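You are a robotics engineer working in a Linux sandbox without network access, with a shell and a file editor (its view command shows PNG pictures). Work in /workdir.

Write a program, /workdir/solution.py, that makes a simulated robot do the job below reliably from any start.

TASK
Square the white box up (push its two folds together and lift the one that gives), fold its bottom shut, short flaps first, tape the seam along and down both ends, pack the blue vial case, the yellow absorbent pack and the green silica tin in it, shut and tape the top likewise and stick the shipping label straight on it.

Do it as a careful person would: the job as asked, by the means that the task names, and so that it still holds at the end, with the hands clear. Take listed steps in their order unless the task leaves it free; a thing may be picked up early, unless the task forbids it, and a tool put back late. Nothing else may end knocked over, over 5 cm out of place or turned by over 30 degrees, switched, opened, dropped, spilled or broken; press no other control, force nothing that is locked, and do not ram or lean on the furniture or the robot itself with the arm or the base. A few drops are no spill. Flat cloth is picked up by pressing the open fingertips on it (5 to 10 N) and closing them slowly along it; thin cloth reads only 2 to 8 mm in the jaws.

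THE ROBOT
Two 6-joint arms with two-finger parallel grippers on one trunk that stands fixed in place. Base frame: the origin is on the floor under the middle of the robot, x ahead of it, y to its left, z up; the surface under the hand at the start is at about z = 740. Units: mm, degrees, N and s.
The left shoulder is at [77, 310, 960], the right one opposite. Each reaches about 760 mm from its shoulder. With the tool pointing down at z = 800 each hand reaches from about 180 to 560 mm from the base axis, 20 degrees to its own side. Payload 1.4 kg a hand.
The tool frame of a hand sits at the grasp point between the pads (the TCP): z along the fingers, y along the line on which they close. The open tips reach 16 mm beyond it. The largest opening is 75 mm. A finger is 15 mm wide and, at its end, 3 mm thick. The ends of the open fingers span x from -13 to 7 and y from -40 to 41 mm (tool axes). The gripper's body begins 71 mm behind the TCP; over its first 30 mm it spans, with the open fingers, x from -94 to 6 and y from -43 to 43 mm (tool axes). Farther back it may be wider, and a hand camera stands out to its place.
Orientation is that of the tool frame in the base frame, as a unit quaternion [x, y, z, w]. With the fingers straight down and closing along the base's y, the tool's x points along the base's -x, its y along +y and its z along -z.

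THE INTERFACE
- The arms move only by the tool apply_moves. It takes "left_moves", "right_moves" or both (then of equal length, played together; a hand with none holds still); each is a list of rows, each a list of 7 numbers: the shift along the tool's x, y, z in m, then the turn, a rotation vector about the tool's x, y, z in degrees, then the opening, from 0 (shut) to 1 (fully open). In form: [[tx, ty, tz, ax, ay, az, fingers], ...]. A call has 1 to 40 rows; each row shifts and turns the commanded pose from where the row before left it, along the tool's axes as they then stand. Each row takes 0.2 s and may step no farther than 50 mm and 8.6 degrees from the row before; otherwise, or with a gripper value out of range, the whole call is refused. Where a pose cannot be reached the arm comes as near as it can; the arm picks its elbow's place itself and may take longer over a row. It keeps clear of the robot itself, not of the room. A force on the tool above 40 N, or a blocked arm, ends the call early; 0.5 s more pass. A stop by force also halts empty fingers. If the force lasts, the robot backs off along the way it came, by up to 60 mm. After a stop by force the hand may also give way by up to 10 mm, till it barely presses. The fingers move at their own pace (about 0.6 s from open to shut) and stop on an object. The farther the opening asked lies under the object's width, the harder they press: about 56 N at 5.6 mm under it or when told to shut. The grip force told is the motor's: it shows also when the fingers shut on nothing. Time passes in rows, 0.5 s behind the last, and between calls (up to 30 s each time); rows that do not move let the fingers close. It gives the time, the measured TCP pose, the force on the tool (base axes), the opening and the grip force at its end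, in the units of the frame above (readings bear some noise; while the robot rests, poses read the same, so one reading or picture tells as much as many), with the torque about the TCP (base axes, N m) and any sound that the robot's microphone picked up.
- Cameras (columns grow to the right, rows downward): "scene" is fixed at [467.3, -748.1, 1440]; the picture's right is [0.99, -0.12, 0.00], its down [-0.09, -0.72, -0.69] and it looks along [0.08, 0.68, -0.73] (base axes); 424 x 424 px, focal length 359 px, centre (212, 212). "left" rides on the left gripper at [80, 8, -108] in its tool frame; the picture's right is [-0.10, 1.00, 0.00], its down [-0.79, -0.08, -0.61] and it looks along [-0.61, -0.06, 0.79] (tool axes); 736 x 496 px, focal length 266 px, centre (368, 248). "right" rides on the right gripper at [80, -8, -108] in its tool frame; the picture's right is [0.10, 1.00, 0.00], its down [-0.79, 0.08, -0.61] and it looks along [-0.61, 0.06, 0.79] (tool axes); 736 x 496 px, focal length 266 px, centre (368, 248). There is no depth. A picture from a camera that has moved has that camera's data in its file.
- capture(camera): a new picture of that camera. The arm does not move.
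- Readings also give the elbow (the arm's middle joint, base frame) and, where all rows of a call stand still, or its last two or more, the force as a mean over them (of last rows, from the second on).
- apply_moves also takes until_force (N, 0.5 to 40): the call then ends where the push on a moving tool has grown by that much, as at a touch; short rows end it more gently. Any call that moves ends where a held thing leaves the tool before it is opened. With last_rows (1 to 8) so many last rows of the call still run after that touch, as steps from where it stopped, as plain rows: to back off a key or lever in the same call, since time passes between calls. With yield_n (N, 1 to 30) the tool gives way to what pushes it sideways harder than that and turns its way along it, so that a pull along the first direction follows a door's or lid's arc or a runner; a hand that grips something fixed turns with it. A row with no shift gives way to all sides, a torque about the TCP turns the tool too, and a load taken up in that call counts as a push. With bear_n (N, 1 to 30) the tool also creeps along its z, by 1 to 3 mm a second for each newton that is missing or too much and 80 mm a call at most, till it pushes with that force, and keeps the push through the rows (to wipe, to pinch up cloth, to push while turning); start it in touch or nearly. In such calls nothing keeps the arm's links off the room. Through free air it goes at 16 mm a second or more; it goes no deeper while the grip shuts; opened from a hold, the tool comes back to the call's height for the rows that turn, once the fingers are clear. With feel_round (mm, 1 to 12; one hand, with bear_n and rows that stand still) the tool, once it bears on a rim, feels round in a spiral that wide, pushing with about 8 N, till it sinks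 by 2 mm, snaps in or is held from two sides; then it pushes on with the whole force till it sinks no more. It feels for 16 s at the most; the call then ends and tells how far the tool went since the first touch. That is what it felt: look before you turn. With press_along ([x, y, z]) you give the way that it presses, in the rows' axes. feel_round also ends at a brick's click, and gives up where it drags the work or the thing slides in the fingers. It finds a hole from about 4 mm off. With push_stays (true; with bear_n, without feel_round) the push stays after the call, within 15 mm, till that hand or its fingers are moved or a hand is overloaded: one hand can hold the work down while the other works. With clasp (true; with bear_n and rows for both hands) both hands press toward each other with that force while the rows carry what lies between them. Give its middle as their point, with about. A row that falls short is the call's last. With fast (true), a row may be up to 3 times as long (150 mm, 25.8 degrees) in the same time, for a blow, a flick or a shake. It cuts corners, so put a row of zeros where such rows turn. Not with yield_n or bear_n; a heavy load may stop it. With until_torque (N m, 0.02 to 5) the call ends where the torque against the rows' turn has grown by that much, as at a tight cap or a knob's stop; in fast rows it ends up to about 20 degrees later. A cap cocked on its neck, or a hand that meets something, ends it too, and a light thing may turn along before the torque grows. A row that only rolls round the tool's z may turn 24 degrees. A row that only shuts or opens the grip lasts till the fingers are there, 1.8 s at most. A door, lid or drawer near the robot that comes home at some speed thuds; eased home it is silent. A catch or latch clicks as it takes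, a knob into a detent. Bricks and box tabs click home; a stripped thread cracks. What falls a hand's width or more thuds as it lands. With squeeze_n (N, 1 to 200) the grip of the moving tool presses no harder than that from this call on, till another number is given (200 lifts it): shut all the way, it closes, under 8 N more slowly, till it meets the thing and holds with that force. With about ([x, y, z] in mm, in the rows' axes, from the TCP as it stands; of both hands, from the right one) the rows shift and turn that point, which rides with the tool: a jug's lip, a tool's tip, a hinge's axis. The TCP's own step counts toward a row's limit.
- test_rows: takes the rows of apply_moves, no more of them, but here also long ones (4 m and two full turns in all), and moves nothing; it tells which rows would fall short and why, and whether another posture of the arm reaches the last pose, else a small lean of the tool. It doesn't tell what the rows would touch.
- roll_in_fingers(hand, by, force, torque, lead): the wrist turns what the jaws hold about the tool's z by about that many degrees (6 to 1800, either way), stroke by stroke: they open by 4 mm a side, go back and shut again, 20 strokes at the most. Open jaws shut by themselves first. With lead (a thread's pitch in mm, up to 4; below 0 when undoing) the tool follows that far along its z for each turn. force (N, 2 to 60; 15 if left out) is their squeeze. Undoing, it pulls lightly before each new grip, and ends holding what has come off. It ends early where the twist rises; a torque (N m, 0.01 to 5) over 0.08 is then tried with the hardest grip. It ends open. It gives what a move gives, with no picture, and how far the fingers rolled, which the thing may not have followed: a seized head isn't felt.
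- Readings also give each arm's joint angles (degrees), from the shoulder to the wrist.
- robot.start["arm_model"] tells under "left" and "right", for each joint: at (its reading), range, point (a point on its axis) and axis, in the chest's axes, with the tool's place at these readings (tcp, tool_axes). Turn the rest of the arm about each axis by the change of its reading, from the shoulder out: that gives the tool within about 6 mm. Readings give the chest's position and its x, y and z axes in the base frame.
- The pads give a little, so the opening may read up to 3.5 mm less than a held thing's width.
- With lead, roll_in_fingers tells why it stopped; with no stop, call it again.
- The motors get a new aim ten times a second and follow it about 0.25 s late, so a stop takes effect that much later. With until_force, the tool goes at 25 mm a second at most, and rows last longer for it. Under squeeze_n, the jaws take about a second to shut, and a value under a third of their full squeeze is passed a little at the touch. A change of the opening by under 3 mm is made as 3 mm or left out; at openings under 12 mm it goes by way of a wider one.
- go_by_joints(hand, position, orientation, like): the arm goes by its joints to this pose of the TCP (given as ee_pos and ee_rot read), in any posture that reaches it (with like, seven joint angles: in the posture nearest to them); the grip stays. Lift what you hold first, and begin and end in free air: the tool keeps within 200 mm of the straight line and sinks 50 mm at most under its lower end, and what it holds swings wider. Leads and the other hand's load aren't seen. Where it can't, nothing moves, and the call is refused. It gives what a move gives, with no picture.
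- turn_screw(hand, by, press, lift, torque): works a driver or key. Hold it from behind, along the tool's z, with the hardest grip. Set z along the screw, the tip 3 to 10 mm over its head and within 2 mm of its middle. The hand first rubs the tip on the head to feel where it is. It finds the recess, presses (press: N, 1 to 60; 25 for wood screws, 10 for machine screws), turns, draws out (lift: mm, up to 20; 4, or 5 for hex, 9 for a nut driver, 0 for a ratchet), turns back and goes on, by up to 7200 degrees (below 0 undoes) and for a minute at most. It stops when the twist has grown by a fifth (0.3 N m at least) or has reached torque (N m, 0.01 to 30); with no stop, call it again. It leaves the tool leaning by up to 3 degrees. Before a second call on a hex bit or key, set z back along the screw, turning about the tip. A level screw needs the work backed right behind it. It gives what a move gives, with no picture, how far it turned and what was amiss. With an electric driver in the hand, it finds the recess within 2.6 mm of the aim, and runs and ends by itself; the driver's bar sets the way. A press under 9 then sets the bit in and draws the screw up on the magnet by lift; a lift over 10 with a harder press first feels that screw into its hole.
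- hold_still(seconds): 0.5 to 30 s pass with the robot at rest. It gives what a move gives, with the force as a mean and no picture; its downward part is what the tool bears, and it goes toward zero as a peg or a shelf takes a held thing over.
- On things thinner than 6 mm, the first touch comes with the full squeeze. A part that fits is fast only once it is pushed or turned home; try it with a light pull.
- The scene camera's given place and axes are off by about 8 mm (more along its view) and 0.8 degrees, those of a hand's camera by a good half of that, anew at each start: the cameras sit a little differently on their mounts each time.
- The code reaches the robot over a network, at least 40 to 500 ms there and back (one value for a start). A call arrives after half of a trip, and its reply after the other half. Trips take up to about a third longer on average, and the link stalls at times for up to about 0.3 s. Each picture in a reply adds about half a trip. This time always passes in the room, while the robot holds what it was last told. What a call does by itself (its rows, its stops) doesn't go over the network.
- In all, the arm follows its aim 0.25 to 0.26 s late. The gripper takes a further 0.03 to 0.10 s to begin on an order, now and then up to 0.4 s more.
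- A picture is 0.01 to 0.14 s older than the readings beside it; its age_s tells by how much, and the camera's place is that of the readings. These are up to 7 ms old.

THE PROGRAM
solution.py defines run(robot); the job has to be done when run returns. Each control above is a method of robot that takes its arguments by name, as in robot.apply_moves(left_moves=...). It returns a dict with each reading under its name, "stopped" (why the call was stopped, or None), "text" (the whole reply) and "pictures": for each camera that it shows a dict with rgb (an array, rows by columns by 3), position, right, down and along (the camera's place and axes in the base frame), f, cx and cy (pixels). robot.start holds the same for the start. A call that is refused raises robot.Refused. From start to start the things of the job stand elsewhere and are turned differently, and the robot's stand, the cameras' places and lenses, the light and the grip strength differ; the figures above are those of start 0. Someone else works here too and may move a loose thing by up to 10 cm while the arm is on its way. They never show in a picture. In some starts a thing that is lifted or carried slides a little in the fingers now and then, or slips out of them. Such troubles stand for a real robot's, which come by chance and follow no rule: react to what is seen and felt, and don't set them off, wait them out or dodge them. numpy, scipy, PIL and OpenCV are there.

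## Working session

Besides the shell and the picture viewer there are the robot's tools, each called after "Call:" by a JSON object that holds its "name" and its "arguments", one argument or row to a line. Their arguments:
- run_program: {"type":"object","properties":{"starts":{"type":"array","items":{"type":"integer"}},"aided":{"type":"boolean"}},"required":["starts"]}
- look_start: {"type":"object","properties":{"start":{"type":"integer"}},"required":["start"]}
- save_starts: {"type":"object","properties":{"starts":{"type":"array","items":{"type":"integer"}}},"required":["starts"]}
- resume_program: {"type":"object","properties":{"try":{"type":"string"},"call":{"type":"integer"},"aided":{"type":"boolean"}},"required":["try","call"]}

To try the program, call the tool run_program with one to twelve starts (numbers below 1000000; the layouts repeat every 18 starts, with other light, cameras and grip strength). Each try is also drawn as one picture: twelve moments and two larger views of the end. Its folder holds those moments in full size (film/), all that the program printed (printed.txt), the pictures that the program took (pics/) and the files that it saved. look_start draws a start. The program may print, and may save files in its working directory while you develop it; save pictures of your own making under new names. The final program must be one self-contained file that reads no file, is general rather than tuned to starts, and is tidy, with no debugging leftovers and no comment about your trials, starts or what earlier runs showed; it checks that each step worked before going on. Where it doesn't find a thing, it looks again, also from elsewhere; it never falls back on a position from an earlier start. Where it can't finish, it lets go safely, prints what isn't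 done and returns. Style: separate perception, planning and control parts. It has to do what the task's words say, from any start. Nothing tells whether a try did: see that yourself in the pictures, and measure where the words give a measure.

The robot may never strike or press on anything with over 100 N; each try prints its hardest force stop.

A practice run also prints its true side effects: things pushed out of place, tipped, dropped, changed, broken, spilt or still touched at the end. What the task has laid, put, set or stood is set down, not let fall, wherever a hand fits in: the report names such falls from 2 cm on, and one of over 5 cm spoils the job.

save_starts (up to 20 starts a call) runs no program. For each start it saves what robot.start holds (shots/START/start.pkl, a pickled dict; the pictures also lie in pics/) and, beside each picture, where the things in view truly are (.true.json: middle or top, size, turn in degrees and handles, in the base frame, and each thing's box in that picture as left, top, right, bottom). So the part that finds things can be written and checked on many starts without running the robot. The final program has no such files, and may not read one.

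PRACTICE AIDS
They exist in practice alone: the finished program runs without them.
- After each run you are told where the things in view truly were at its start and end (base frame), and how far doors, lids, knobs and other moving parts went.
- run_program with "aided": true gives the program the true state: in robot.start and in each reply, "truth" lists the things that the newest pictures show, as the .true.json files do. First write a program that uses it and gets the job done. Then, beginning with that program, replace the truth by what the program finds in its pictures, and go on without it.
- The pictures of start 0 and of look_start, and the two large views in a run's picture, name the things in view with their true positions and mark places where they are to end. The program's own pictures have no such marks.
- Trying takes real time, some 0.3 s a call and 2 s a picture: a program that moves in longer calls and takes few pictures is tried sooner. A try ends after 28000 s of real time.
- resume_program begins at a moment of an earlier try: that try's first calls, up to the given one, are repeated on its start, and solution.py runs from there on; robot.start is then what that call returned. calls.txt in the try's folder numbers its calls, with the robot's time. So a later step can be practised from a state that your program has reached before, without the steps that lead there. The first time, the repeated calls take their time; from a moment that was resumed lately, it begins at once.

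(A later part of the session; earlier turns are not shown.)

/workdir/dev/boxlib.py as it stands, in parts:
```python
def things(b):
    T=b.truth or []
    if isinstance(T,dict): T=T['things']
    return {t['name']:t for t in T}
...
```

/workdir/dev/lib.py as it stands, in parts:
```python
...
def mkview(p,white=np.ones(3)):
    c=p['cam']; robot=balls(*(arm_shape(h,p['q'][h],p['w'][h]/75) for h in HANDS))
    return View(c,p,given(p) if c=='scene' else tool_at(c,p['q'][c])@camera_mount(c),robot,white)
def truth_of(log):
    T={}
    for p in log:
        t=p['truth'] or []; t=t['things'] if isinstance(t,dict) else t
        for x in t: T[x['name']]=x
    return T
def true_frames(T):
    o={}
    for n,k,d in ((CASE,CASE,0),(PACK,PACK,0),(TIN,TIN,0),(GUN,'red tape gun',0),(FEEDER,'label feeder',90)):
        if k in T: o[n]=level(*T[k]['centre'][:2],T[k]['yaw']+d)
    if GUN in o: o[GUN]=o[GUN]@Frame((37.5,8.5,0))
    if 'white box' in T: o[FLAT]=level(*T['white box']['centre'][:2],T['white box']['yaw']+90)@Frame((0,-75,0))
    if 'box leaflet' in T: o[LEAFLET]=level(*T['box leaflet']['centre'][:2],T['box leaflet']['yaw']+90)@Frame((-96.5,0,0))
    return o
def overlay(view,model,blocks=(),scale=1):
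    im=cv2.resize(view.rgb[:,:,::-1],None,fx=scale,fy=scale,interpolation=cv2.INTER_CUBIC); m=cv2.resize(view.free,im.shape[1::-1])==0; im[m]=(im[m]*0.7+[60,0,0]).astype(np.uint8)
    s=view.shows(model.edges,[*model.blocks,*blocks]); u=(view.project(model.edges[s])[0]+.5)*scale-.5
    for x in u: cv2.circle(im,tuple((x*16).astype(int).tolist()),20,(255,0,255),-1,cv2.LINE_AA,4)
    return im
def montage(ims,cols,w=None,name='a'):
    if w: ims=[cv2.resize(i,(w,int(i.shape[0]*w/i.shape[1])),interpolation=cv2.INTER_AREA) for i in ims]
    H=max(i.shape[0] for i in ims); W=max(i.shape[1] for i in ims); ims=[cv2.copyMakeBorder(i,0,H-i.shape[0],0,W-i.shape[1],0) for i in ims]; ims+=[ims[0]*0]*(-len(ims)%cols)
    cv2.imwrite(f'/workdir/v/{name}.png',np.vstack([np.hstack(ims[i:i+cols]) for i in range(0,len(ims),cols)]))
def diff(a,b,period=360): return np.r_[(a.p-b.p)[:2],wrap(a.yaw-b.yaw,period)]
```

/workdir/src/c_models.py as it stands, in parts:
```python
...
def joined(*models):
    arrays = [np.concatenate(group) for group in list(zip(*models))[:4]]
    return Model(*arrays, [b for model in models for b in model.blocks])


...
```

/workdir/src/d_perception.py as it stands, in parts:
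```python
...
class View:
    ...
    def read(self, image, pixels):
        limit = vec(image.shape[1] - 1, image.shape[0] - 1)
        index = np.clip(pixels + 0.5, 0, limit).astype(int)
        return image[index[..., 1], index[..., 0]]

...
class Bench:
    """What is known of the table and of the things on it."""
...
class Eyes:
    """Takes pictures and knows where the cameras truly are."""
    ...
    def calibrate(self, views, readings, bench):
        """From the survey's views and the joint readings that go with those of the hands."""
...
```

```bash
cd /workdir && cat src/e_planning.py src/f_control.py dev/collect.py dev/lib.py dev/fake.py
```

```text
# ======================================================================================
# Planning
# ======================================================================================

TRAVEL_GAP = 22.0
JOINT_STEP = 4.0


class Route:
    """Finds a way in joint space for one arm, round blocks and the other arm."""

    def __init__(self, hand, shape_at, blocks, other_arm, start, goal):
        self.hand, self.shape_at, self.blocks, self.other_arm = hand, shape_at, blocks, other_arm
        self.start, self.goal = start, goal
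        self.ends = [(q, self.clearance(q)) for q in (start, goal)]
        self.margin = min(8.0, joint_margin(start), joint_margin(goal)) - 0.1

    def clearance(self, q):
        shape = self.shape_at(q)
        return min(gaps(shape, self.blocks).min(), gap_between(shape, self.other_arm) - 10)

    def is_free(self, q):
        """Near its two ends the way may lie as close to things as the ends themselves do."""
        needed = min(TRAVEL_GAP, *(gap - 2 + 0.4 * np.abs(q - end).max() for end, gap in self.ends))
        return joint_margin(q) >= self.margin and self.clearance(q) >= needed

    def is_open(self, a, b):
        return all(self.is_free(q) for q in joint_line(a, b, JOINT_STEP / 2)[::-1])

    def find(self, tries=1500):
        if self.is_open(self.start, self.goal):
            return [self.start, self.goal]
        random = np.random.default_rng(0)
        low, high = np.minimum(self.start, self.goal), np.maximum(self.start, self.goal)
        trees = [[[self.start]], [[self.goal]]]
        for attempt in range(tries):
            spread = 25 + attempt / 8
            target = np.clip(random.uniform(low - spread, high + spread), JOINT_LOW, JOINT_HIGH)
            one = self._grow(trees[attempt % 2], target, 8)
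            two = self._grow(trees[1 - attempt % 2], one[-1], 200)
            if np.allclose(one[-1], two[-1]):
                way = one + two[-2::-1]
                return self._shorten(way[::-1] if attempt % 2 else way)
        raise Trouble(f"the {self.hand} arm finds no free way")

    def _grow(self, tree, target, steps):
        """A tree is a list of ways from its root; the nearest one is led on toward the target."""
        way = min(tree, key=lambda w: np.linalg.norm(w[-1] - target))
        for q in joint_line(way[-1], target, JOINT_STEP * 0.75)[:steps]:
            if not self.is_free(q):
                break
            way = way + [q]
            tree.append(way)
        return way

    def _shorten(self, way):
        short, at = [way[0]], 0
        while at < len(way) - 1:
            ahead = range(len(way) - 1, at + 1, -2)
            at = next((k for k in ahead if self.is_open(way[at], way[k])), at + 1)
            short.append(way[at])
        return short


def joint_line(a, b, step):
    return np.linspace(a, b, int(np.abs(b - a).max() / step) + 2)[1:]


def mirrored(hand, q):
    """A posture of the left arm, as this arm takes it."""
    side = SIDE[hand]
    return np.asarray(q, float) * vec(side, 1, 1, 1, side, side)


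def leaning(toward, by, yaw=0.0):
    """The tool pointing down, turned by yaw, then leant so that it points toward a bearing."""
    return rot_z(toward) @ rot_y(-by) @ rot_z(yaw - toward) @ DOWN


# ======================================================================================
# Control
# ======================================================================================

FINGERTIP = vec(0, 0, 14)

# Where a tool is to be, how far its fingers are open (None: as they are), and the force with
# which it is to push at a point of its own.
Aim = namedtuple("Aim", "tool grip push at", defaults=(None, ZERO, FINGERTIP))
# What a hand carries, in the tool's axes.
Load = namedtuple("Load", "shape weight centre")


class Arms:
    """Moves both arms by true poses of their tools, allowing for their soft, offset joints."""

    def __init__(self, robot):
        self.robot, self.reply = robot, robot.start
        self.offsets = {hand: np.zeros(6) for hand in HANDS}
        self.load = dict.fromkeys(HANDS)
        self.aim = {hand: Aim(self.tool(hand), 1.0) for hand in HANDS}
        self.told = {hand: tool_at(hand, self.readings(hand)) for hand in HANDS}
        self.heard = ""

    # --- readings ---

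    def readings(self, hand):
        j, side = self.reply[hand + "_joint angles"], -SIDE[hand]
        return vec(side * j[0], j[1], j[3], j[4], side * (j[5] - 90), side * j[6])

    def joints(self, hand):
        return self.readings(hand) + self.offsets[hand]

    def tool(self, hand):
        return tool_at(hand, self.joints(hand))

    def width(self, hand):
        return self.reply[hand + "_grip_width"]

    def pushing(self, hand, at=FINGERTIP):
        """The force that the hand exerts, judged by how far its joints give."""
        give = np.radians(joints_at(hand, self.told[hand]) - self.readings(hand))
        trust = 1 / vec(1.2, 1.2, 1.2, 0.1, 0.1, 0.08)
        levers = jacobian(hand, self.joints(hand), self.tool(hand) @ at).T
        return np.linalg.lstsq(levers * trust[:, None], JOINT_STIFFNESS * give * trust, rcond=None)[0]

    def shape(self, hand, q=None, grip=None):
        q = self.joints(hand) if q is None else q
        shape = arm_shape(hand, q, self.width(hand) / FULL_OPENING if grip is None else grip)
        if self.load[hand]:
            shape = balls(shape, carried(tool_at(hand, q), self.load[hand].shape))
        return shape

    def recalibrate(self, offsets):
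        self.offsets = offsets
        for hand in HANDS:
            q = joints_at(hand, self.told[hand]) + offsets[hand]
            self.aim[hand] = Aim(tool_at(hand, q), self.aim[hand].grip)

    def anchor(self, hand):
        """Makes the robot's own idea of the commanded pose the same as the one kept here."""
        told = self.told[hand]
        self._take(self.robot.go_by_joints(
            hand=hand, position=told.p.tolist(), like=list(self.reply[hand + "_joint angles"]),
            orientation=Rotation.from_matrix(told.R).as_quat().tolist()))

    # --- moves ---

    def move(self, step=30.0, turn=6.0, squeeze=None, touch=None, **ways):
        """Leads each named hand straight through its aims, in step with the other one.

        With touch, the move ends at a push of that many newtons; the result tells whether it did.
        """
        ways = {hand: [as_aim(aim) for aim in (way if isinstance(way, list) else [way])]
                for hand, way in ways.items()}
        tracks = {hand: [self.aim[hand]] for hand in ways}
        for k in range(max(map(len, ways.values()))):
            legs = {hand: (tracks[hand][-1], way[min(k, len(way) - 1)]) for hand, way in ways.items()}
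            count = max(rows_needed(a, b, step, turn) for a, b in legs.values())
            for hand, (a, b) in legs.items():
                tracks[hand] += [between(a, b, (i + 1) / count) for i in range(count)]
        options = {"squeeze_n": squeeze, "until_force": touch}
        stopped = self._play({hand: track[1:] for hand, track in tracks.items()},
                             {name: value for name, value in options.items() if value})
        if stopped and not touch:
            raise Trouble("a move was stopped: " + stopped)
        return bool(stopped)

    def grip(self, squeeze=None, **grips):
        self.move(squeeze=squeeze, **{hand: [self.aim[hand]._replace(grip=grip)] * 2
                                      for hand, grip in grips.items()})

    def travel(self, blocks, **goals):
        """Takes each named hand to its aim through free air."""
        goals = {hand: as_aim(goal) for hand, goal in goals.items()}
        goals = {hand: between(self.aim[hand], goal, 1.0) for hand, goal in goals.items()}
        routes = self._routes(blocks, goals)
        for stage in [routes] if self._fit_together(routes, goals) else [[r] for r in routes]:
            count = max(len(way) for _, way in stage)
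            self.move(step=45, turn=7.5, **{
                hand: [Aim(tool_at(hand, way[min(k, len(way) - 1)]), goals[hand].grip)
                       for k in range(count)] for hand, way in stage})

    def _routes(self, blocks, goals):
        """The ways of the hands, in an order in which they can be gone one after the other."""
        failure = None
        for order in (list(goals), list(goals)[::-1])[:len(goals)]:
            at, routes = {hand: joints_at(hand, self.aim[hand].tool) for hand in HANDS}, []
            try:
                for hand in order:
                    goal, other = joints_at(hand, goals[hand].tool), OTHER[hand]
                    if joint_margin(goal) < 0:
                        raise Trouble(f"the {hand} hand cannot reach its goal")
                    grip = goals[hand].grip
                    route = Route(hand, lambda q: self.shape(hand, q, grip), blocks,
                                  self.shape(other, at[other]), at[hand], goal)
                    if route.ends[1][1] < -3:
                        raise Trouble(f"the {hand} hand has no room at its goal")
                    way = route.find()
                    routes.append((hand, np.vstack([joint_line(a, b, 6) for a, b in zip(way, way[1:])])))
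                    at[hand] = goal
                return routes
            except Trouble as trouble:
                failure = trouble
        raise failure

    def _fit_together(self, routes, goals):
        if len(routes) < 2:
            return True
        apart = [gap_between(*(self.shape(hand, way[min(k, len(way) - 1)], goals[hand].grip)
                               for hand, way in routes))
                 for k in range(max(len(way) for _, way in routes))]
        return min(apart) >= min(2 * TRAVEL_GAP, apart[0], apart[-1])

    def _command(self, hand, aim):
        """The pose to tell the robot so that the tool is at its aim and pushes as it should."""
        q = joints_at(hand, aim.tool)
        if q is not None:
            torque = jacobian(hand, q, aim.tool @ aim.at).T @ aim.push
            if self.load[hand]:
                torque += jacobian(hand, q, aim.tool @ self.load[hand].centre)[2] * self.load[hand].weight
            q = q - self.offsets[hand] + np.degrees(torque / JOINT_STIFFNESS)
        if joint_margin(q) < 0:
            raise Trouble(f"the {hand} hand cannot reach {aim.tool.p.round()}")
        return tool_at(hand, q)

    def _play(self, tracks, options):
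        commands = {hand: [self.told[hand]] + [self._command(hand, aim) for aim in track]
                    for hand, track in tracks.items()}
        count = len(next(iter(tracks.values())))
        for first in range(0, count, 40):
            part = range(first, min(first + 40, count))
            rows = {hand + "_moves": [row(*commands[hand][k:k + 2], tracks[hand][k].grip) for k in part]
                    for hand in tracks}
            self._take(self.robot.apply_moves(**rows, **options))
            for hand in tracks:
                self.aim[hand], self.told[hand] = tracks[hand][part[-1]], commands[hand][part[-1] + 1]
                if self.reply["stopped"]:
                    self.aim[hand] = Aim(self.tool(hand), self.aim[hand].grip)
                    self.told[hand] = tool_at(hand, self.readings(hand))
            if self.reply["stopped"]:
                break
        return self.reply["stopped"]

    def _take(self, reply):
        self.reply = reply
        self.heard += str(reply.get("heard") or "")


def as_aim(goal):
    return goal if isinstance(goal, Aim) else Aim(goal)


def rows_needed(a, b, step, turn):
    distance, angle = a.tool.apart(b.tool)
    return int(max(1, np.ceil(max(distance / step, angle / turn, np.linalg.norm(b.push - a.push) / 3))))


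def between(a, b, share):
    return Aim(a.tool.toward(b.tool, share), a.grip if b.grip is None else b.grip,
               a.push + (b.push - a.push) * share, a.at + (b.at - a.at) * share)


def row(before, after, grip):
    change = before.inverse @ after
    return [*(change.p / 1000).tolist(), *turn_of(change.R).tolist(), float(grip)]

import pickle
np.set_printoptions(precision=1,suppress=True,linewidth=200)
SURVEY=[(-29,-42,145,18,24,-59),(-53,-42,149,23,-53,20),(-25,15,95,50,0,-25),(14,10,95,58,0,0),(16,10,104,29,63,99),(-55,-15,111,70,-19,95),(30,30,103,62,60,-81),(-10,-25,125,45,10,0)]
def run(robot):
    a=Arms(robot); log=[]
    W=TRUNK+[block((900,0,790),(1280,2000,100)),block((900,0,900),(520,2000,400))]
    def snap(cam):
        o=robot.capture(camera=cam); p=dict(o['pictures'][cam]); p.update(cam=cam,q={h:a.readings(h) for h in HANDS},w={h:a.width(h) for h in HANDS},truth=o.get('truth')); log.append(p)
    for h in HANDS:
        a.anchor(h)
    for k,q in enumerate(SURVEY):
        a.travel(W,**{h:Aim(tool_at(h,mirrored(h,q)),1.0) for h in HANDS})
        for h in HANDS: snap(h)
        if k in (1,7): snap('scene')
    pickle.dump(log,open('survey.pkl','wb'))
    print([k for k in robot.capture(camera='scene') if k[:4] not in('righ')])
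import pickle,glob,time,sys
for f in sorted(glob.glob('/workdir/src/[a-y]_*.py')): exec(compile(open(f).read(),f,'exec'))
np.set_printoptions(precision=1,suppress=True,linewidth=200)
def given(p): return Frame(p['position'],np.column_stack([p['right'],p['down'],p['along']]))
def mkview(p,white=np.ones(3)):
    c=p['cam']; robot=balls(*(arm_shape(h,p['q'][h],p['w'][h]/75) for h in HANDS))
    return View(c,p,given(p) if c=='scene' else tool_at(c,p['q'][c])@camera_mount(c),robot,white)
def truth_of(log):
    T={}
    for p in log:
        t=p['truth'] or []; t=t['things'] if isinstance(t,dict) else t
        for x in t: T[x['name']]=x
    return T
def true_frames(T):
    o={}
    for n,k,d in ((CASE,CASE,0),(PACK,PACK,0),(TIN,TIN,0),(GUN,'red tape gun',0),(FEEDER,'label feeder',90)):
        if k in T: o[n]=level(*T[k]['centre'][:2],T[k]['yaw']+d)
    if GUN in o: o[GUN]=o[GUN]@Frame((37.5,8.5,0))
    if 'white box' in T: o[FLAT]=level(*T['white box']['centre'][:2],T['white box']['yaw']+90)@Frame((0,-75,0))
    if 'box leaflet' in T: o[LEAFLET]=level(*T['box leaflet']['centre'][:2],T['box leaflet']['yaw']+90)@Frame((-96.5,0,0))
    return o
def overlay(view,model,blocks=(),scale=1):
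    im=cv2.resize(view.rgb[:,:,::-1],None,fx=scale,fy=scale,interpolation=cv2.INTER_CUBIC); m=cv2.resize(view.free,im.shape[1::-1])==0; im[m]=(im[m]*0.7+[60,0,0]).astype(np.uint8)
    s=view.shows(model.edges,[*model.blocks,*blocks]); u=(view.project(model.edges[s])[0]+.5)*scale-.5
    for x in u: cv2.circle(im,tuple((x*16).astype(int).tolist()),20,(255,0,255),-1,cv2.LINE_AA,4)
    return im
def montage(ims,cols,w=None,name='a'):
    if w: ims=[cv2.resize(i,(w,int(i.shape[0]*w/i.shape[1])),interpolation=cv2.INTER_AREA) for i in ims]
    H=max(i.shape[0] for i in ims); W=max(i.shape[1] for i in ims); ims=[cv2.copyMakeBorder(i,0,H-i.shape[0],0,W-i.shape[1],0) for i in ims]; ims+=[ims[0]*0]*(-len(ims)%cols)
    cv2.imwrite(f'/workdir/v/{name}.png',np.vstack([np.hstack(ims[i:i+cols]) for i in range(0,len(ims),cols)]))
def diff(a,b,period=360): return np.r_[(a.p-b.p)[:2],wrap(a.yaw-b.yaw,period)]
# a perfect follower, to catch unreachable poses and code errors
import pickle,numpy as np
def make(G,start):
    Frame,tool_at,joints_at,HANDS,SIDE,rot=(G[k] for k in 'Frame tool_at joints_at HANDS SIDE rot'.split())
    class Fake:
        class Refused(Exception): pass
        def __init__(s):
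            s.t=0; s.calls=0; s.P={}; s.w={h:75 for h in HANDS}
            for h in HANDS:
                j=start[h+'_joint angles']; k=-SIDE[h]; s.P[h]=tool_at(h,np.array([k*j[0],j[1],j[3],j[4],k*(j[5]-90),k*j[6]]))
            s.start=s.rd()
        def rd(s):
            o={'clock':round(s.t,1),'stopped':None,'pictures':start.get('pictures')}; s.calls+=1
            for h,t in s.P.items():
                q=joints_at(h,t); k=-SIDE[h]
                o.update({h+'_grip_width':s.w[h],h+'_gripper_force':0,h+'_force':[0,0,0],h+'_joint angles':[k*q[0],q[1],0,q[2],q[3],k*q[4]+90,k*q[5]]})
            return o
        def apply_moves(s,**k):
            for h in HANDS:
                for r in k.get(h+'_moves',[]):
                    if np.linalg.norm(r[:3])>0.05 or np.linalg.norm(r[3:6])>8.6: print('ROW TOO LONG',h,np.round(r,3))
                    s.P[h]=s.P[h]@Frame(np.array(r[:3])*1000,rot(np.array(r[3:6]))); s.w[h]=r[6]*75
            s.t+=0.5+0.2*max(len(k.get(h+'_moves',[])) for h in HANDS); return s.rd()
        def go_by_joints(s,**k): return s.rd()
        def hold_still(s,seconds): return s.rd()
        def capture(s,camera): return {'pictures':{camera:start['pictures'][camera]}}
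    return Fake()
```

Call:
{"name": "run_program", "arguments": {
  "starts": [1,4,8,13,14],
  "aided": true
}}

```text
start 1: the program ran to its end; ended at 52 s after 30 calls; force stops 0; side effects: none; picture: runs/056_start1/film.png
truly, at the start (base frame, mm): white box middle [521.0, 4.0, 742.0], turned -98.0 degrees; blue vial case middle [455.0, 375.0, 759.0], turned 42.0 degrees; white box inside top [477.0, 10.0, 818.0], turned -98.0 degrees; yellow absorbent pack middle [450.0, 214.0, 755.0], turned -142.0 degrees; green silica tin middle [444.0, -349.0, 758.0], turned -124.0 degrees; shipping label middle [738.0, 274.0, 815.0], turned -89.0 degrees; white box back bottom flap middle [413.0, -132.0, 751.0], turned to 0.0 degrees (shut 90.0, open 0.0); white box right bottom flap middle [412.0, -168.0, 744.0], turned to -0.0 degrees (shut 90.0, open 0.0); white box front bottom flap middle [433.0, 16.0, 742.0], turned to 0.0 degrees (shut 90.0, open 0.0); white box left bottom flap middle [442.0, 51.0, 748.0], turned to 0.0 degrees (shut 90.0, open 0.0); white box back wall middle [501.0, -144.0, 751.0], turned to 178.0 degrees (shut 90.0, open 0.0); white box right wall middle [496.0, -179.0, 744.0], turned to 2.0 degrees (shut 90.0, open 0.0); white box left wall middle [526.0, 39.0, 748.0], turned to 2.0 degrees (shut 90.0, open 0.0); white box back top flap middle [589.0, -156.0, 751.0], turned to 0.0 degrees (shut 90.0, open 0.0); white box right top flap middle [580.0, -191.0, 744.0], turned to -0.0 degrees (shut 90.0, open 0.0); white box front top flap middle [609.0, -8.0, 742.0], turned to 0.0 degrees (shut 90.0, open 0.0)
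truly, at the end (base frame, mm): white box middle [521.0, 4.0, 742.0], turned -98.0 degrees; blue vial case middle [455.0, 375.0, 759.0], turned 42.0 degrees; white box inside top [477.0, 10.0, 818.0], turned -98.0 degrees; yellow absorbent pack middle [450.0, 214.0, 755.0], turned -142.0 degrees; green silica tin middle [444.0, -349.0, 758.0], turned -124.0 degrees; shipping label middle [738.0, 274.0, 815.0], turned -89.0 degrees; white box right bottom flap middle [412.0, -168.0, 744.0], turned to -0.0 degrees (shut 90.0, open 0.0); white box back bottom flap middle [413.0, -132.0, 751.0], turned to 0.0 degrees (shut 90.0, open 0.0); white box right wall middle [496.0, -179.0, 744.0], turned to 2.0 degrees (shut 90.0, open 0.0); white box back wall middle [501.0, -144.0, 751.0], turned to 178.0 degrees (shut 90.0, open 0.0); white box left bottom flap middle [442.0, 51.0, 748.0], turned to 0.0 degrees (shut 90.0, open 0.0); white box front bottom flap middle [433.0, 16.0, 742.0], turned to 0.0 degrees (shut 90.0, open 0.0); white box right top flap middle [580.0, -191.0, 744.0], turned to -0.0 degrees (shut 90.0, open 0.0); white box back top flap middle [589.0, -156.0, 751.0], turned to 0.0 degrees (shut 90.0, open 0.0); white box left wall middle [526.0, 39.0, 748.0], turned to 2.0 degrees (shut 90.0, open 0.0); white box left top flap middle [610.0, 27.0, 748.0], turned to 0.0 degrees (shut 90.0, open 0.0)
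truly, parts that move: white box back bottom flap turns from 90 (shut) to 0 (open) degrees: 0 at the start, 0 to 0 on the way, 0 at the end; white box right bottom flap turns from 90 (shut) to 0 (open) degrees: -0 at the start, -0 to -0 on the way, -0 at the end; white box front bottom flap turns from 90 (shut) to 0 (open) degrees: 0 at the start, 0 to 0 on the way, 0 at the end; white box left bottom flap turns from 90 (shut) to 0 (open) degrees: 0 at the start, 0 to 0 on the way, 0 at the end; white box back wall turns from 90 (shut) to 0 (open) degrees: 178 at the start, 178 to 178 on the way, 178 at the end; white box right wall turns from 90 (shut) to 0 (open) degrees: 2 at the start, 2 to 2 on the way, 2 at the end; white box left wall turns from 90 (shut) to 0 (open) degrees: 2 at the start, 2 to 2 on the way, 2 at the end; white box back top flap turns from 90 (shut) to 0 (open) degrees: 0 at the start, 0 to 0 on the way, 0 at the end
['stopped', 'text', 'taken', 'truth', 'pictures']

start 4: the program ran to its end; ended at 51 s after 30 calls; force stops 0; side effects: none; picture: runs/056_start4/film.png
truly, at the start (base frame, mm): white box middle [495.0, -25.0, 742.0], turned -90.0 degrees; blue vial case middle [490.0, 277.0, 759.0], turned 91.0 degrees; white box inside top [450.0, -25.0, 818.0], turned -90.0 degrees; yellow absorbent pack middle [490.0, 149.0, 755.0], turned -100.0 degrees; green silica tin middle [400.0, -365.0, 758.0], turned -90.0 degrees; shipping label middle [615.0, 240.0, 815.0], turned -90.0 degrees; white box back bottom flap middle [406.0, -175.0, 751.0], turned to 0.0 degrees (shut 90.0, open 0.0); white box right bottom flap middle [410.0, -210.0, 744.0], turned to -0.0 degrees (shut 90.0, open 0.0); white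 box front bottom flap middle [406.0, -25.0, 742.0], turned to 0.0 degrees (shut 90.0, open 0.0); white box left bottom flap middle [410.0, 10.0, 748.0], turned to 0.0 degrees (shut 90.0, open 0.0); white box back wall middle [495.0, -175.0, 751.0], turned to 178.0 degrees (shut 90.0, open 0.0); white box left wall middle [495.0, 10.0, 748.0], turned to 2.0 degrees (shut 90.0, open 0.0); white box right wall middle [495.0, -210.0, 744.0], turned to 2.0 degrees (shut 90.0, open 0.0); label feeder middle [641.0, 240.0, 777.0], turned -90.0 degrees; white box left top flap middle [580.0, 10.0, 748.0], turned to 0.0 degrees (shut 90.0, open 0.0); white box back top flap middle [584.0, -175.0, 751.0], turned to 0.0 degrees (shut 90.0, open 0.0)
truly, at the end (base frame, mm): white box middle [495.0, -25.0, 742.0], turned -90.0 degrees; blue vial case middle [490.0, 277.0, 759.0], turned 91.0 degrees; white box inside top [450.0, -25.0, 818.0], turned -90.0 degrees; yellow absorbent pack middle [490.0, 149.0, 755.0], turned -100.0 degrees; green silica tin middle [400.0, -365.0, 758.0], turned -90.0 degrees; shipping label middle [615.0, 240.0, 815.0], turned -90.0 degrees; white box back bottom flap middle [406.0, -175.0, 751.0], turned to 0.0 degrees (shut 90.0, open 0.0); white box right bottom flap middle [410.0, -210.0, 744.0], turned to -0.0 degrees (shut 90.0, open 0.0); white box back wall middle [495.0, -175.0, 751.0], turned to 178.0 degrees (shut 90.0, open 0.0); white box right wall middle [495.0, -210.0, 744.0], turned to 2.0 degrees (shut 90.0, open 0.0); white box front bottom flap middle [406.0, -25.0, 742.0], turned to 0.0 degrees (shut 90.0, open 0.0); white box left bottom flap middle [410.0, 10.0, 748.0], turned to 0.0 degrees (shut 90.0, open 0.0); white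 box right top flap middle [580.0, -210.0, 744.0], turned to -0.0 degrees (shut 90.0, open 0.0); white box back top flap middle [584.0, -175.0, 751.0], turned to 0.0 degrees (shut 90.0, open 0.0); white box left wall middle [495.0, 10.0, 748.0], turned to 2.0 degrees (shut 90.0, open 0.0); red tape gun middle [529.0, -446.0, 769.0], turned 10.0 degrees
truly, parts that move: white box back bottom flap turns from 90 (shut) to 0 (open) degrees: 0 at the start, 0 to 0 on the way, 0 at the end; white box right bottom flap turns from 90 (shut) to 0 (open) degrees: -0 at the start, -0 to -0 on the way, -0 at the end; white box front bottom flap turns from 90 (shut) to 0 (open) degrees: 0 at the start, 0 to 0 on the way, 0 at the end; white box left bottom flap turns from 90 (shut) to 0 (open) degrees: 0 at the start, 0 to 0 on the way, 0 at the end; white box back wall turns from 90 (shut) to 0 (open) degrees: 178 at the start, 178 to 178 on the way, 178 at the end; white box left wall turns from 90 (shut) to 0 (open) degrees: 2 at the start, 2 to 2 on the way, 2 at the end; white box right wall turns from 90 (shut) to 0 (open) degrees: 2 at the start, 2 to 2 on the way, 2 at the end; white box left top flap turns from 90 (shut) to 0 (open) degrees: 0 at the start, 0 to 0 on the way, 0 at the end
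['stopped', 'text', 'taken', 'truth', 'pictures']

start 8: the program ran to its end; ended at 56 s after 30 calls; force stops 0; side effects: none; picture: runs/056_start8/film.png
truly, at the start (base frame, mm): blue vial case middle [363.0, 235.0, 759.0], turned -110.0 degrees; white box inside top [422.0, 5.0, 818.0], turned -112.0 degrees; yellow absorbent pack middle [465.0, 427.0, 755.0], turned -24.0 degrees; green silica tin middle [313.0, -289.0, 758.0], turned -86.0 degrees; shipping label middle [485.0, 254.0, 815.0], turned -72.0 degrees; white box back bottom flap middle [325.0, -117.0, 751.0], turned to 0.0 degrees (shut 90.0, open 0.0); white box right bottom flap middle [316.0, -152.0, 744.0], turned to -0.0 degrees (shut 90.0, open 0.0); white box front bottom flap middle [381.0, 22.0, 742.0], turned to 0.0 degrees (shut 90.0, open 0.0); label feeder middle [510.0, 263.0, 777.0], turned -72.0 degrees; white box left bottom flap middle [398.0, 53.0, 748.0], turned to 0.0 degrees (shut 90.0, open 0.0); white box back wall middle [408.0, -150.0, 751.0], turned to 178.0 degrees (shut 90.0, open 0.0); white box right wall middle [395.0, -183.0, 744.0], turned to 2.0 degrees (shut 90.0, open 0.0); white box left wall middle [477.0, 21.0, 748.0], turned to 2.0 degrees (shut 90.0, open 0.0); white box back top flap middle [490.0, -183.0, 751.0], turned to 0.0 degrees (shut 90.0, open 0.0); white box right top flap middle [474.0, -215.0, 744.0], turned to -0.0 degrees (shut 90.0, open 0.0); white box front top flap middle [546.0, -44.0, 742.0], turned to 0.0 degrees (shut 90.0, open 0.0)
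truly, at the end (base frame, mm): white box middle [464.0, -11.0, 742.0], turned -112.0 degrees; blue vial case middle [363.0, 235.0, 759.0], turned -110.0 degrees; white box inside top [422.0, 5.0, 818.0], turned -112.0 degrees; yellow absorbent pack middle [465.0, 427.0, 755.0], turned -24.0 degrees; green silica tin middle [313.0, -289.0, 758.0], turned -86.0 degrees; shipping label middle [485.0, 254.0, 815.0], turned -72.0 degrees; white box right bottom flap middle [316.0, -152.0, 744.0], turned to -0.0 degrees (shut 90.0, open 0.0); white box back bottom flap middle [325.0, -117.0, 751.0], turned to 0.0 degrees (shut 90.0, open 0.0); white box right wall middle [395.0, -183.0, 744.0], turned to 2.0 degrees (shut 90.0, open 0.0); white box back wall middle [408.0, -150.0, 751.0], turned to 178.0 degrees (shut 90.0, open 0.0); label feeder middle [510.0, 263.0, 777.0], turned -72.0 degrees; white box right top flap middle [474.0, -215.0, 744.0], turned to -0.0 degrees (shut 90.0, open 0.0); white box back top flap middle [490.0, -183.0, 751.0], turned to 0.0 degrees (shut 90.0, open 0.0); white box left bottom flap middle [398.0, 53.0, 748.0], turned to 0.0 degrees (shut 90.0, open 0.0); white box front bottom flap middle [381.0, 22.0, 742.0], turned to 0.0 degrees (shut 90.0, open 0.0); white box left wall middle [477.0, 21.0, 748.0], turned to 2.0 degrees (shut 90.0, open 0.0)
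truly, parts that move: white box back bottom flap turns from 90 (shut) to 0 (open) degrees: 0 at the start, 0 to 0 on the way, 0 at the end; white box right bottom flap turns from 90 (shut) to 0 (open) degrees: -0 at the start, -0 to -0 on the way, -0 at the end; white box front bottom flap turns from 90 (shut) to 0 (open) degrees: 0 at the start, 0 to 0 on the way, 0 at the end; white box left bottom flap turns from 90 (shut) to 0 (open) degrees: 0 at the start, 0 to 0 on the way, 0 at the end; white box back wall turns from 90 (shut) to 0 (open) degrees: 178 at the start, 178 to 178 on the way, 178 at the end; white box right wall turns from 90 (shut) to 0 (open) degrees: 2 at the start, 2 to 2 on the way, 2 at the end; white box left wall turns from 90 (shut) to 0 (open) degrees: 2 at the start, 2 to 2 on the way, 2 at the end; white box back top flap turns from 90 (shut) to 0 (open) degrees: 0 at the start, 0 to 0 on the way, 0 at the end
['stopped', 'text', 'taken', 'truth', 'pictures']

start 13: the program ran to its end; ended at 57 s after 30 calls; force stops 0; side effects: none; picture: runs/056_start13/film.png
truly, at the start (base frame, mm): white box middle [446.0, 158.0, 742.0], turned -92.0 degrees; blue vial case middle [506.0, 449.0, 759.0], turned 71.0 degrees; white box inside top [402.0, 160.0, 818.0], turned -92.0 degrees; yellow absorbent pack middle [381.0, 355.0, 755.0], turned 88.0 degrees; green silica tin middle [397.0, -228.0, 758.0], turned -85.0 degrees; shipping label middle [638.0, 315.0, 815.0], turned -94.0 degrees; white box back bottom flap middle [351.0, 12.0, 751.0], turned to 0.0 degrees (shut 90.0, open 0.0); white box back wall middle [440.0, 8.0, 751.0], turned to 178.0 degrees (shut 90.0, open 0.0); white box front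 bottom flap middle [358.0, 162.0, 742.0], turned to 0.0 degrees (shut 90.0, open 0.0); white box left bottom flap middle [363.0, 197.0, 748.0], turned to 0.0 degrees (shut 90.0, open 0.0); white box back top flap middle [529.0, 5.0, 751.0], turned to 0.0 degrees (shut 90.0, open 0.0); white box left wall middle [448.0, 193.0, 748.0], turned to 2.0 degrees (shut 90.0, open 0.0); white box front top flap middle [535.0, 154.0, 742.0], turned to 0.0 degrees (shut 90.0, open 0.0); white box left top flap middle [533.0, 190.0, 748.0], turned to 0.0 degrees (shut 90.0, open 0.0); red tape gun middle [578.0, -275.0, 769.0], turned 27.0 degrees
truly, at the end (base frame, mm): white box middle [446.0, 158.0, 742.0], turned -92.0 degrees; blue vial case middle [506.0, 449.0, 759.0], turned 71.0 degrees; white box inside top [402.0, 160.0, 818.0], turned -92.0 degrees; yellow absorbent pack middle [381.0, 355.0, 755.0], turned 88.0 degrees; green silica tin middle [397.0, -228.0, 758.0], turned -85.0 degrees; shipping label middle [638.0, 315.0, 815.0], turned -94.0 degrees; white box left bottom flap middle [363.0, 197.0, 748.0], turned to 0.0 degrees (shut 90.0, open 0.0); white box front bottom flap middle [358.0, 162.0, 742.0], turned to 0.0 degrees (shut 90.0, open 0.0); white box left wall middle [448.0, 193.0, 748.0], turned to 2.0 degrees (shut 90.0, open 0.0); white box back bottom flap middle [351.0, 12.0, 751.0], turned to 0.0 degrees (shut 90.0, open 0.0); white box right bottom flap middle [354.0, -23.0, 744.0], turned to -0.0 degrees (shut 90.0, open 0.0); white box left top flap middle [533.0, 190.0, 748.0], turned to 0.0 degrees (shut 90.0, open 0.0); white box front top flap middle [535.0, 154.0, 742.0], turned to 0.0 degrees (shut 90.0, open 0.0); white box right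 wall middle [439.0, -27.0, 744.0], turned to 2.0 degrees (shut 90.0, open 0.0); white box back wall middle [440.0, 8.0, 751.0], turned to 178.0 degrees (shut 90.0, open 0.0); red tape gun middle [578.0, -275.0, 769.0], turned 27.0 degrees
truly, parts that move: white box back bottom flap turns from 90 (shut) to 0 (open) degrees: 0 at the start, 0 to 0 on the way, 0 at the end; white box back wall turns from 90 (shut) to 0 (open) degrees: 178 at the start, 178 to 178 on the way, 178 at the end; white box front bottom flap turns from 90 (shut) to 0 (open) degrees: 0 at the start, 0 to 0 on the way, 0 at the end; white box left bottom flap turns from 90 (shut) to 0 (open) degrees: 0 at the start, 0 to 0 on the way, 0 at the end; white box back top flap turns from 90 (shut) to 0 (open) degrees: 0 at the start, 0 to 0 on the way, 0 at the end; white box left wall turns from 90 (shut) to 0 (open) degrees: 2 at the start, 2 to 2 on the way, 2 at the end; white box front top flap turns from 90 (shut) to 0 (open) degrees: 0 at the start, 0 to 0 on the way, 0 at the end; white box left top flap turns from 90 (shut) to 0 (open) degrees: 0 at the start, 0 to 0 on the way, 0 at the end
['stopped', 'text', 'taken', 'truth', 'pictures']

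start 14: the program ran to its end; ended at 48 s after 30 calls; force stops 0; side effects: none; picture: runs/056_start14/film.png
truly, at the start (base frame, mm): white box middle [455.0, -44.0, 742.0], turned -83.0 degrees; blue vial case middle [514.0, 340.0, 759.0], turned 24.0 degrees; white box inside top [410.0, -49.0, 818.0], turned -83.0 degrees; yellow absorbent pack middle [352.0, 200.0, 755.0], turned -90.0 degrees; green silica tin middle [313.0, -320.0, 758.0], turned -84.0 degrees; shipping label middle [446.0, 176.0, 815.0], turned -99.0 degrees; white box front bottom flap middle [366.0, -55.0, 742.0], turned to 0.0 degrees (shut 90.0, open 0.0); white box back bottom flap middle [384.0, -203.0, 751.0], turned to 0.0 degrees (shut 90.0, open 0.0); white box left bottom flap middle [366.0, -19.0, 748.0], turned to 0.0 degrees (shut 90.0, open 0.0); white box back wall middle [472.0, -193.0, 751.0], turned to 178.0 degrees (shut 90.0, open 0.0); white box left wall middle [451.0, -9.0, 748.0], turned to 2.0 degrees (shut 90.0, open 0.0); label feeder middle [472.0, 172.0, 777.0], turned -99.0 degrees; white box front top flap middle [543.0, -34.0, 742.0], turned to 0.0 degrees (shut 90.0, open 0.0); white box left top flap middle [535.0, 0.0, 748.0], turned to 0.0 degrees (shut 90.0, open 0.0); white box back top flap middle [560.0, -183.0, 751.0], turned to 0.0 degrees (shut 90.0, open 0.0)
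truly, at the end (base frame, mm): white box middle [455.0, -44.0, 742.0], turned -83.0 degrees; blue vial case middle [514.0, 340.0, 759.0], turned 24.0 degrees; white box inside top [410.0, -49.0, 818.0], turned -83.0 degrees; yellow absorbent pack middle [352.0, 200.0, 755.0], turned -90.0 degrees; green silica tin middle [313.0, -320.0, 758.0], turned -84.0 degrees; shipping label middle [446.0, 176.0, 815.0], turned -99.0 degrees; white box back bottom flap middle [384.0, -203.0, 751.0], turned to 0.0 degrees (shut 90.0, open 0.0); label feeder middle [472.0, 172.0, 777.0], turned -99.0 degrees; white box back wall middle [472.0, -193.0, 751.0], turned to 178.0 degrees (shut 90.0, open 0.0); white box front bottom flap middle [366.0, -55.0, 742.0], turned to 0.0 degrees (shut 90.0, open 0.0); white box left bottom flap middle [366.0, -19.0, 748.0], turned to 0.0 degrees (shut 90.0, open 0.0); white box back top flap middle [560.0, -183.0, 751.0], turned to 0.0 degrees (shut 90.0, open 0.0); white box left wall middle [451.0, -9.0, 748.0], turned to 2.0 degrees (shut 90.0, open 0.0); white box front top flap middle [543.0, -34.0, 742.0], turned to 0.0 degrees (shut 90.0, open 0.0); white box left top flap middle [535.0, 0.0, 748.0], turned to 0.0 degrees (shut 90.0, open 0.0); red tape gun middle [567.0, -462.0, 769.0], turned -6.0 degrees
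truly, parts that move: white box front bottom flap turns from 90 (shut) to 0 (open) degrees: 0 at the start, 0 to 0 on the way, 0 at the end; white box back bottom flap turns from 90 (shut) to 0 (open) degrees: 0 at the start, 0 to 0 on the way, 0 at the end; white box left bottom flap turns from 90 (shut) to 0 (open) degrees: 0 at the start, 0 to 0 on the way, 0 at the end; white box back wall turns from 90 (shut) to 0 (open) degrees: 178 at the start, 178 to 178 on the way, 178 at the end; white box left wall turns from 90 (shut) to 0 (open) degrees: 2 at the start, 2 to 2 on the way, 2 at the end; white box front top flap turns from 90 (shut) to 0 (open) degrees: 0 at the start, 0 to 0 on the way, 0 at the end; white box left top flap turns from 90 (shut) to 0 (open) degrees: 0 at the start, 0 to 0 on the way, 0 at the end; white box back top flap turns from 90 (shut) to 0 (open) degrees: 0 at the start, 0 to 0 on the way, 0 at the end
['stopped', 'text', 'taken', 'truth', 'pictures']
```

```bash
cd /workdir && cat > dev/t10.py <<'EOF'
exec(open('/workdir/dev/lib.py').read())
class A:
    def recalibrate(s,o): s.off=o
def load(n,run='056'):
    log=pickle.load(open(glob.glob(f'/workdir/runs/{run}_start{n}/**/survey.pkl',recursive=True)[0],'rb'))
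    views=[mkview(p) for p in log]; readings=[p['q'][p['cam']] for p in log if p['cam']!='scene']
    return log,views,readings
if __name__=='__main__':
  for n in map(int,sys.argv[1:]):
    log,views,readings=load(n); T=true_frames(truth_of(log))
    a=A(); e=Eyes(None,a); b=Bench(); t=time.process_time()
    e.calibrate(views,readings,b)
    print('start',n,'time',round(time.process_time()-t,1),'table',b.near,b.right,b.left, {h:o for h,o in a.off.items()})
    for k in T:
        print('  ',k,diff(b.things[k],T[k],{TIN:1,CASE:180,PACK:180}.get(k,360)) if k in b.things else 'MISSING')
    m=joined(*(MODELS[k].at(f) for k,f in b.things.items()))
    montage([overlay(v,m) for v in views[4:16]],3,600,name=f'a{n}')
EOF
python dev/t10.py 1 4 8 13 14
```

```text
start 1 time 17.7 table 365 -575 675 {'left': array([ 0.4,  0.1, -1.2,  0.5,  1.1,  1.5]), 'right': array([ 0.6, -0.3, -0.2, -0.6,  1.9, -0.4])}
   blue vial case [5.8 2.4 0.5]
   yellow absorbent pack [ 5.3  0.  -0.2]
   green silica tin [ 3.6 -2.1  0.2]
   tape gun [ 2.5 -1.  -0.4]
   label feeder [ 5.4  1.9 -0.1]
   flat box [ 4.9 -0.2  0. ]
start 4 time 16.0 table 315 -620 630 {'left': array([ 1.3,  0.1, -0.7,  2.3,  0.2, -5.6]), 'right': array([ 1. , -0.2, -0.4, -0.7,  1.1,  2.8])}
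   blue vial case [-3.5  7.2  1.4]
   yellow absorbent pack [-1.9  6.2  1.3]
   green silica tin [ 5.5  1.4 -0.3]
   tape gun [6.3 5.3 1.3]
   label feeder [-3.   9.3  0.8]
   flat box [1.3 5.6 0.9]
start 8 time 15.5 table 260 -560 690 {'left': array([ 0.7,  0.1, -0.7,  2.4, -1.8,  3.4]), 'right': array([ 1. , -0.2, -0.1, -1. , -0.8,  0. ])}
   blue vial case [-5.  10.5  1.3]
   yellow absorbent pack [-8.6 14.5  1.2]
   green silica tin [ 5.6  5.7 -0.5]
   tape gun [ 7.4 14.   1.1]
   label feeder [-5.5 13.3  1.5]
   flat box [ 1.1 10.5  1.3]
start 13 time 15.3 table 305 -460 785 {'left': array([ 2. ,  0.1, -0.2,  2.8,  2.2,  1.9]), 'right': array([-0.2, -0. , -0.1,  0.2, -3. ,  3.1])}
   blue vial case [-12.3  13.6   1.2]
   yellow absorbent pack [-11.6  10.7   0.2]
   green silica tin [-0.9  7.7 -0.5]
   tape gun [-2.1 13.4  1. ]
   label feeder [-9.5 14.7  0.5]
   flat box [-6.4 10.4  0.6]
start 14 time 16.4 table 270 -615 635 {'left': array([ 0.7,  0.1, -0.6,  1. , -0.7,  0.2]), 'right': array([ 0.9, -0.3, -0.2, -1.4,  0.6,  0.7])}
   blue vial case [-0.5  8.9  0.9]
   yellow absorbent pack [0.9 6.8 0.3]
   green silica tin [-54.7 -68.5   0. ]
   tape gun [8.4 9.7 0.2]
   label feeder [0.9 7.5 0.4]
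   flat box [4.3 7.2 0.3]
   leaflet [8.9 7.7 0.9]
```

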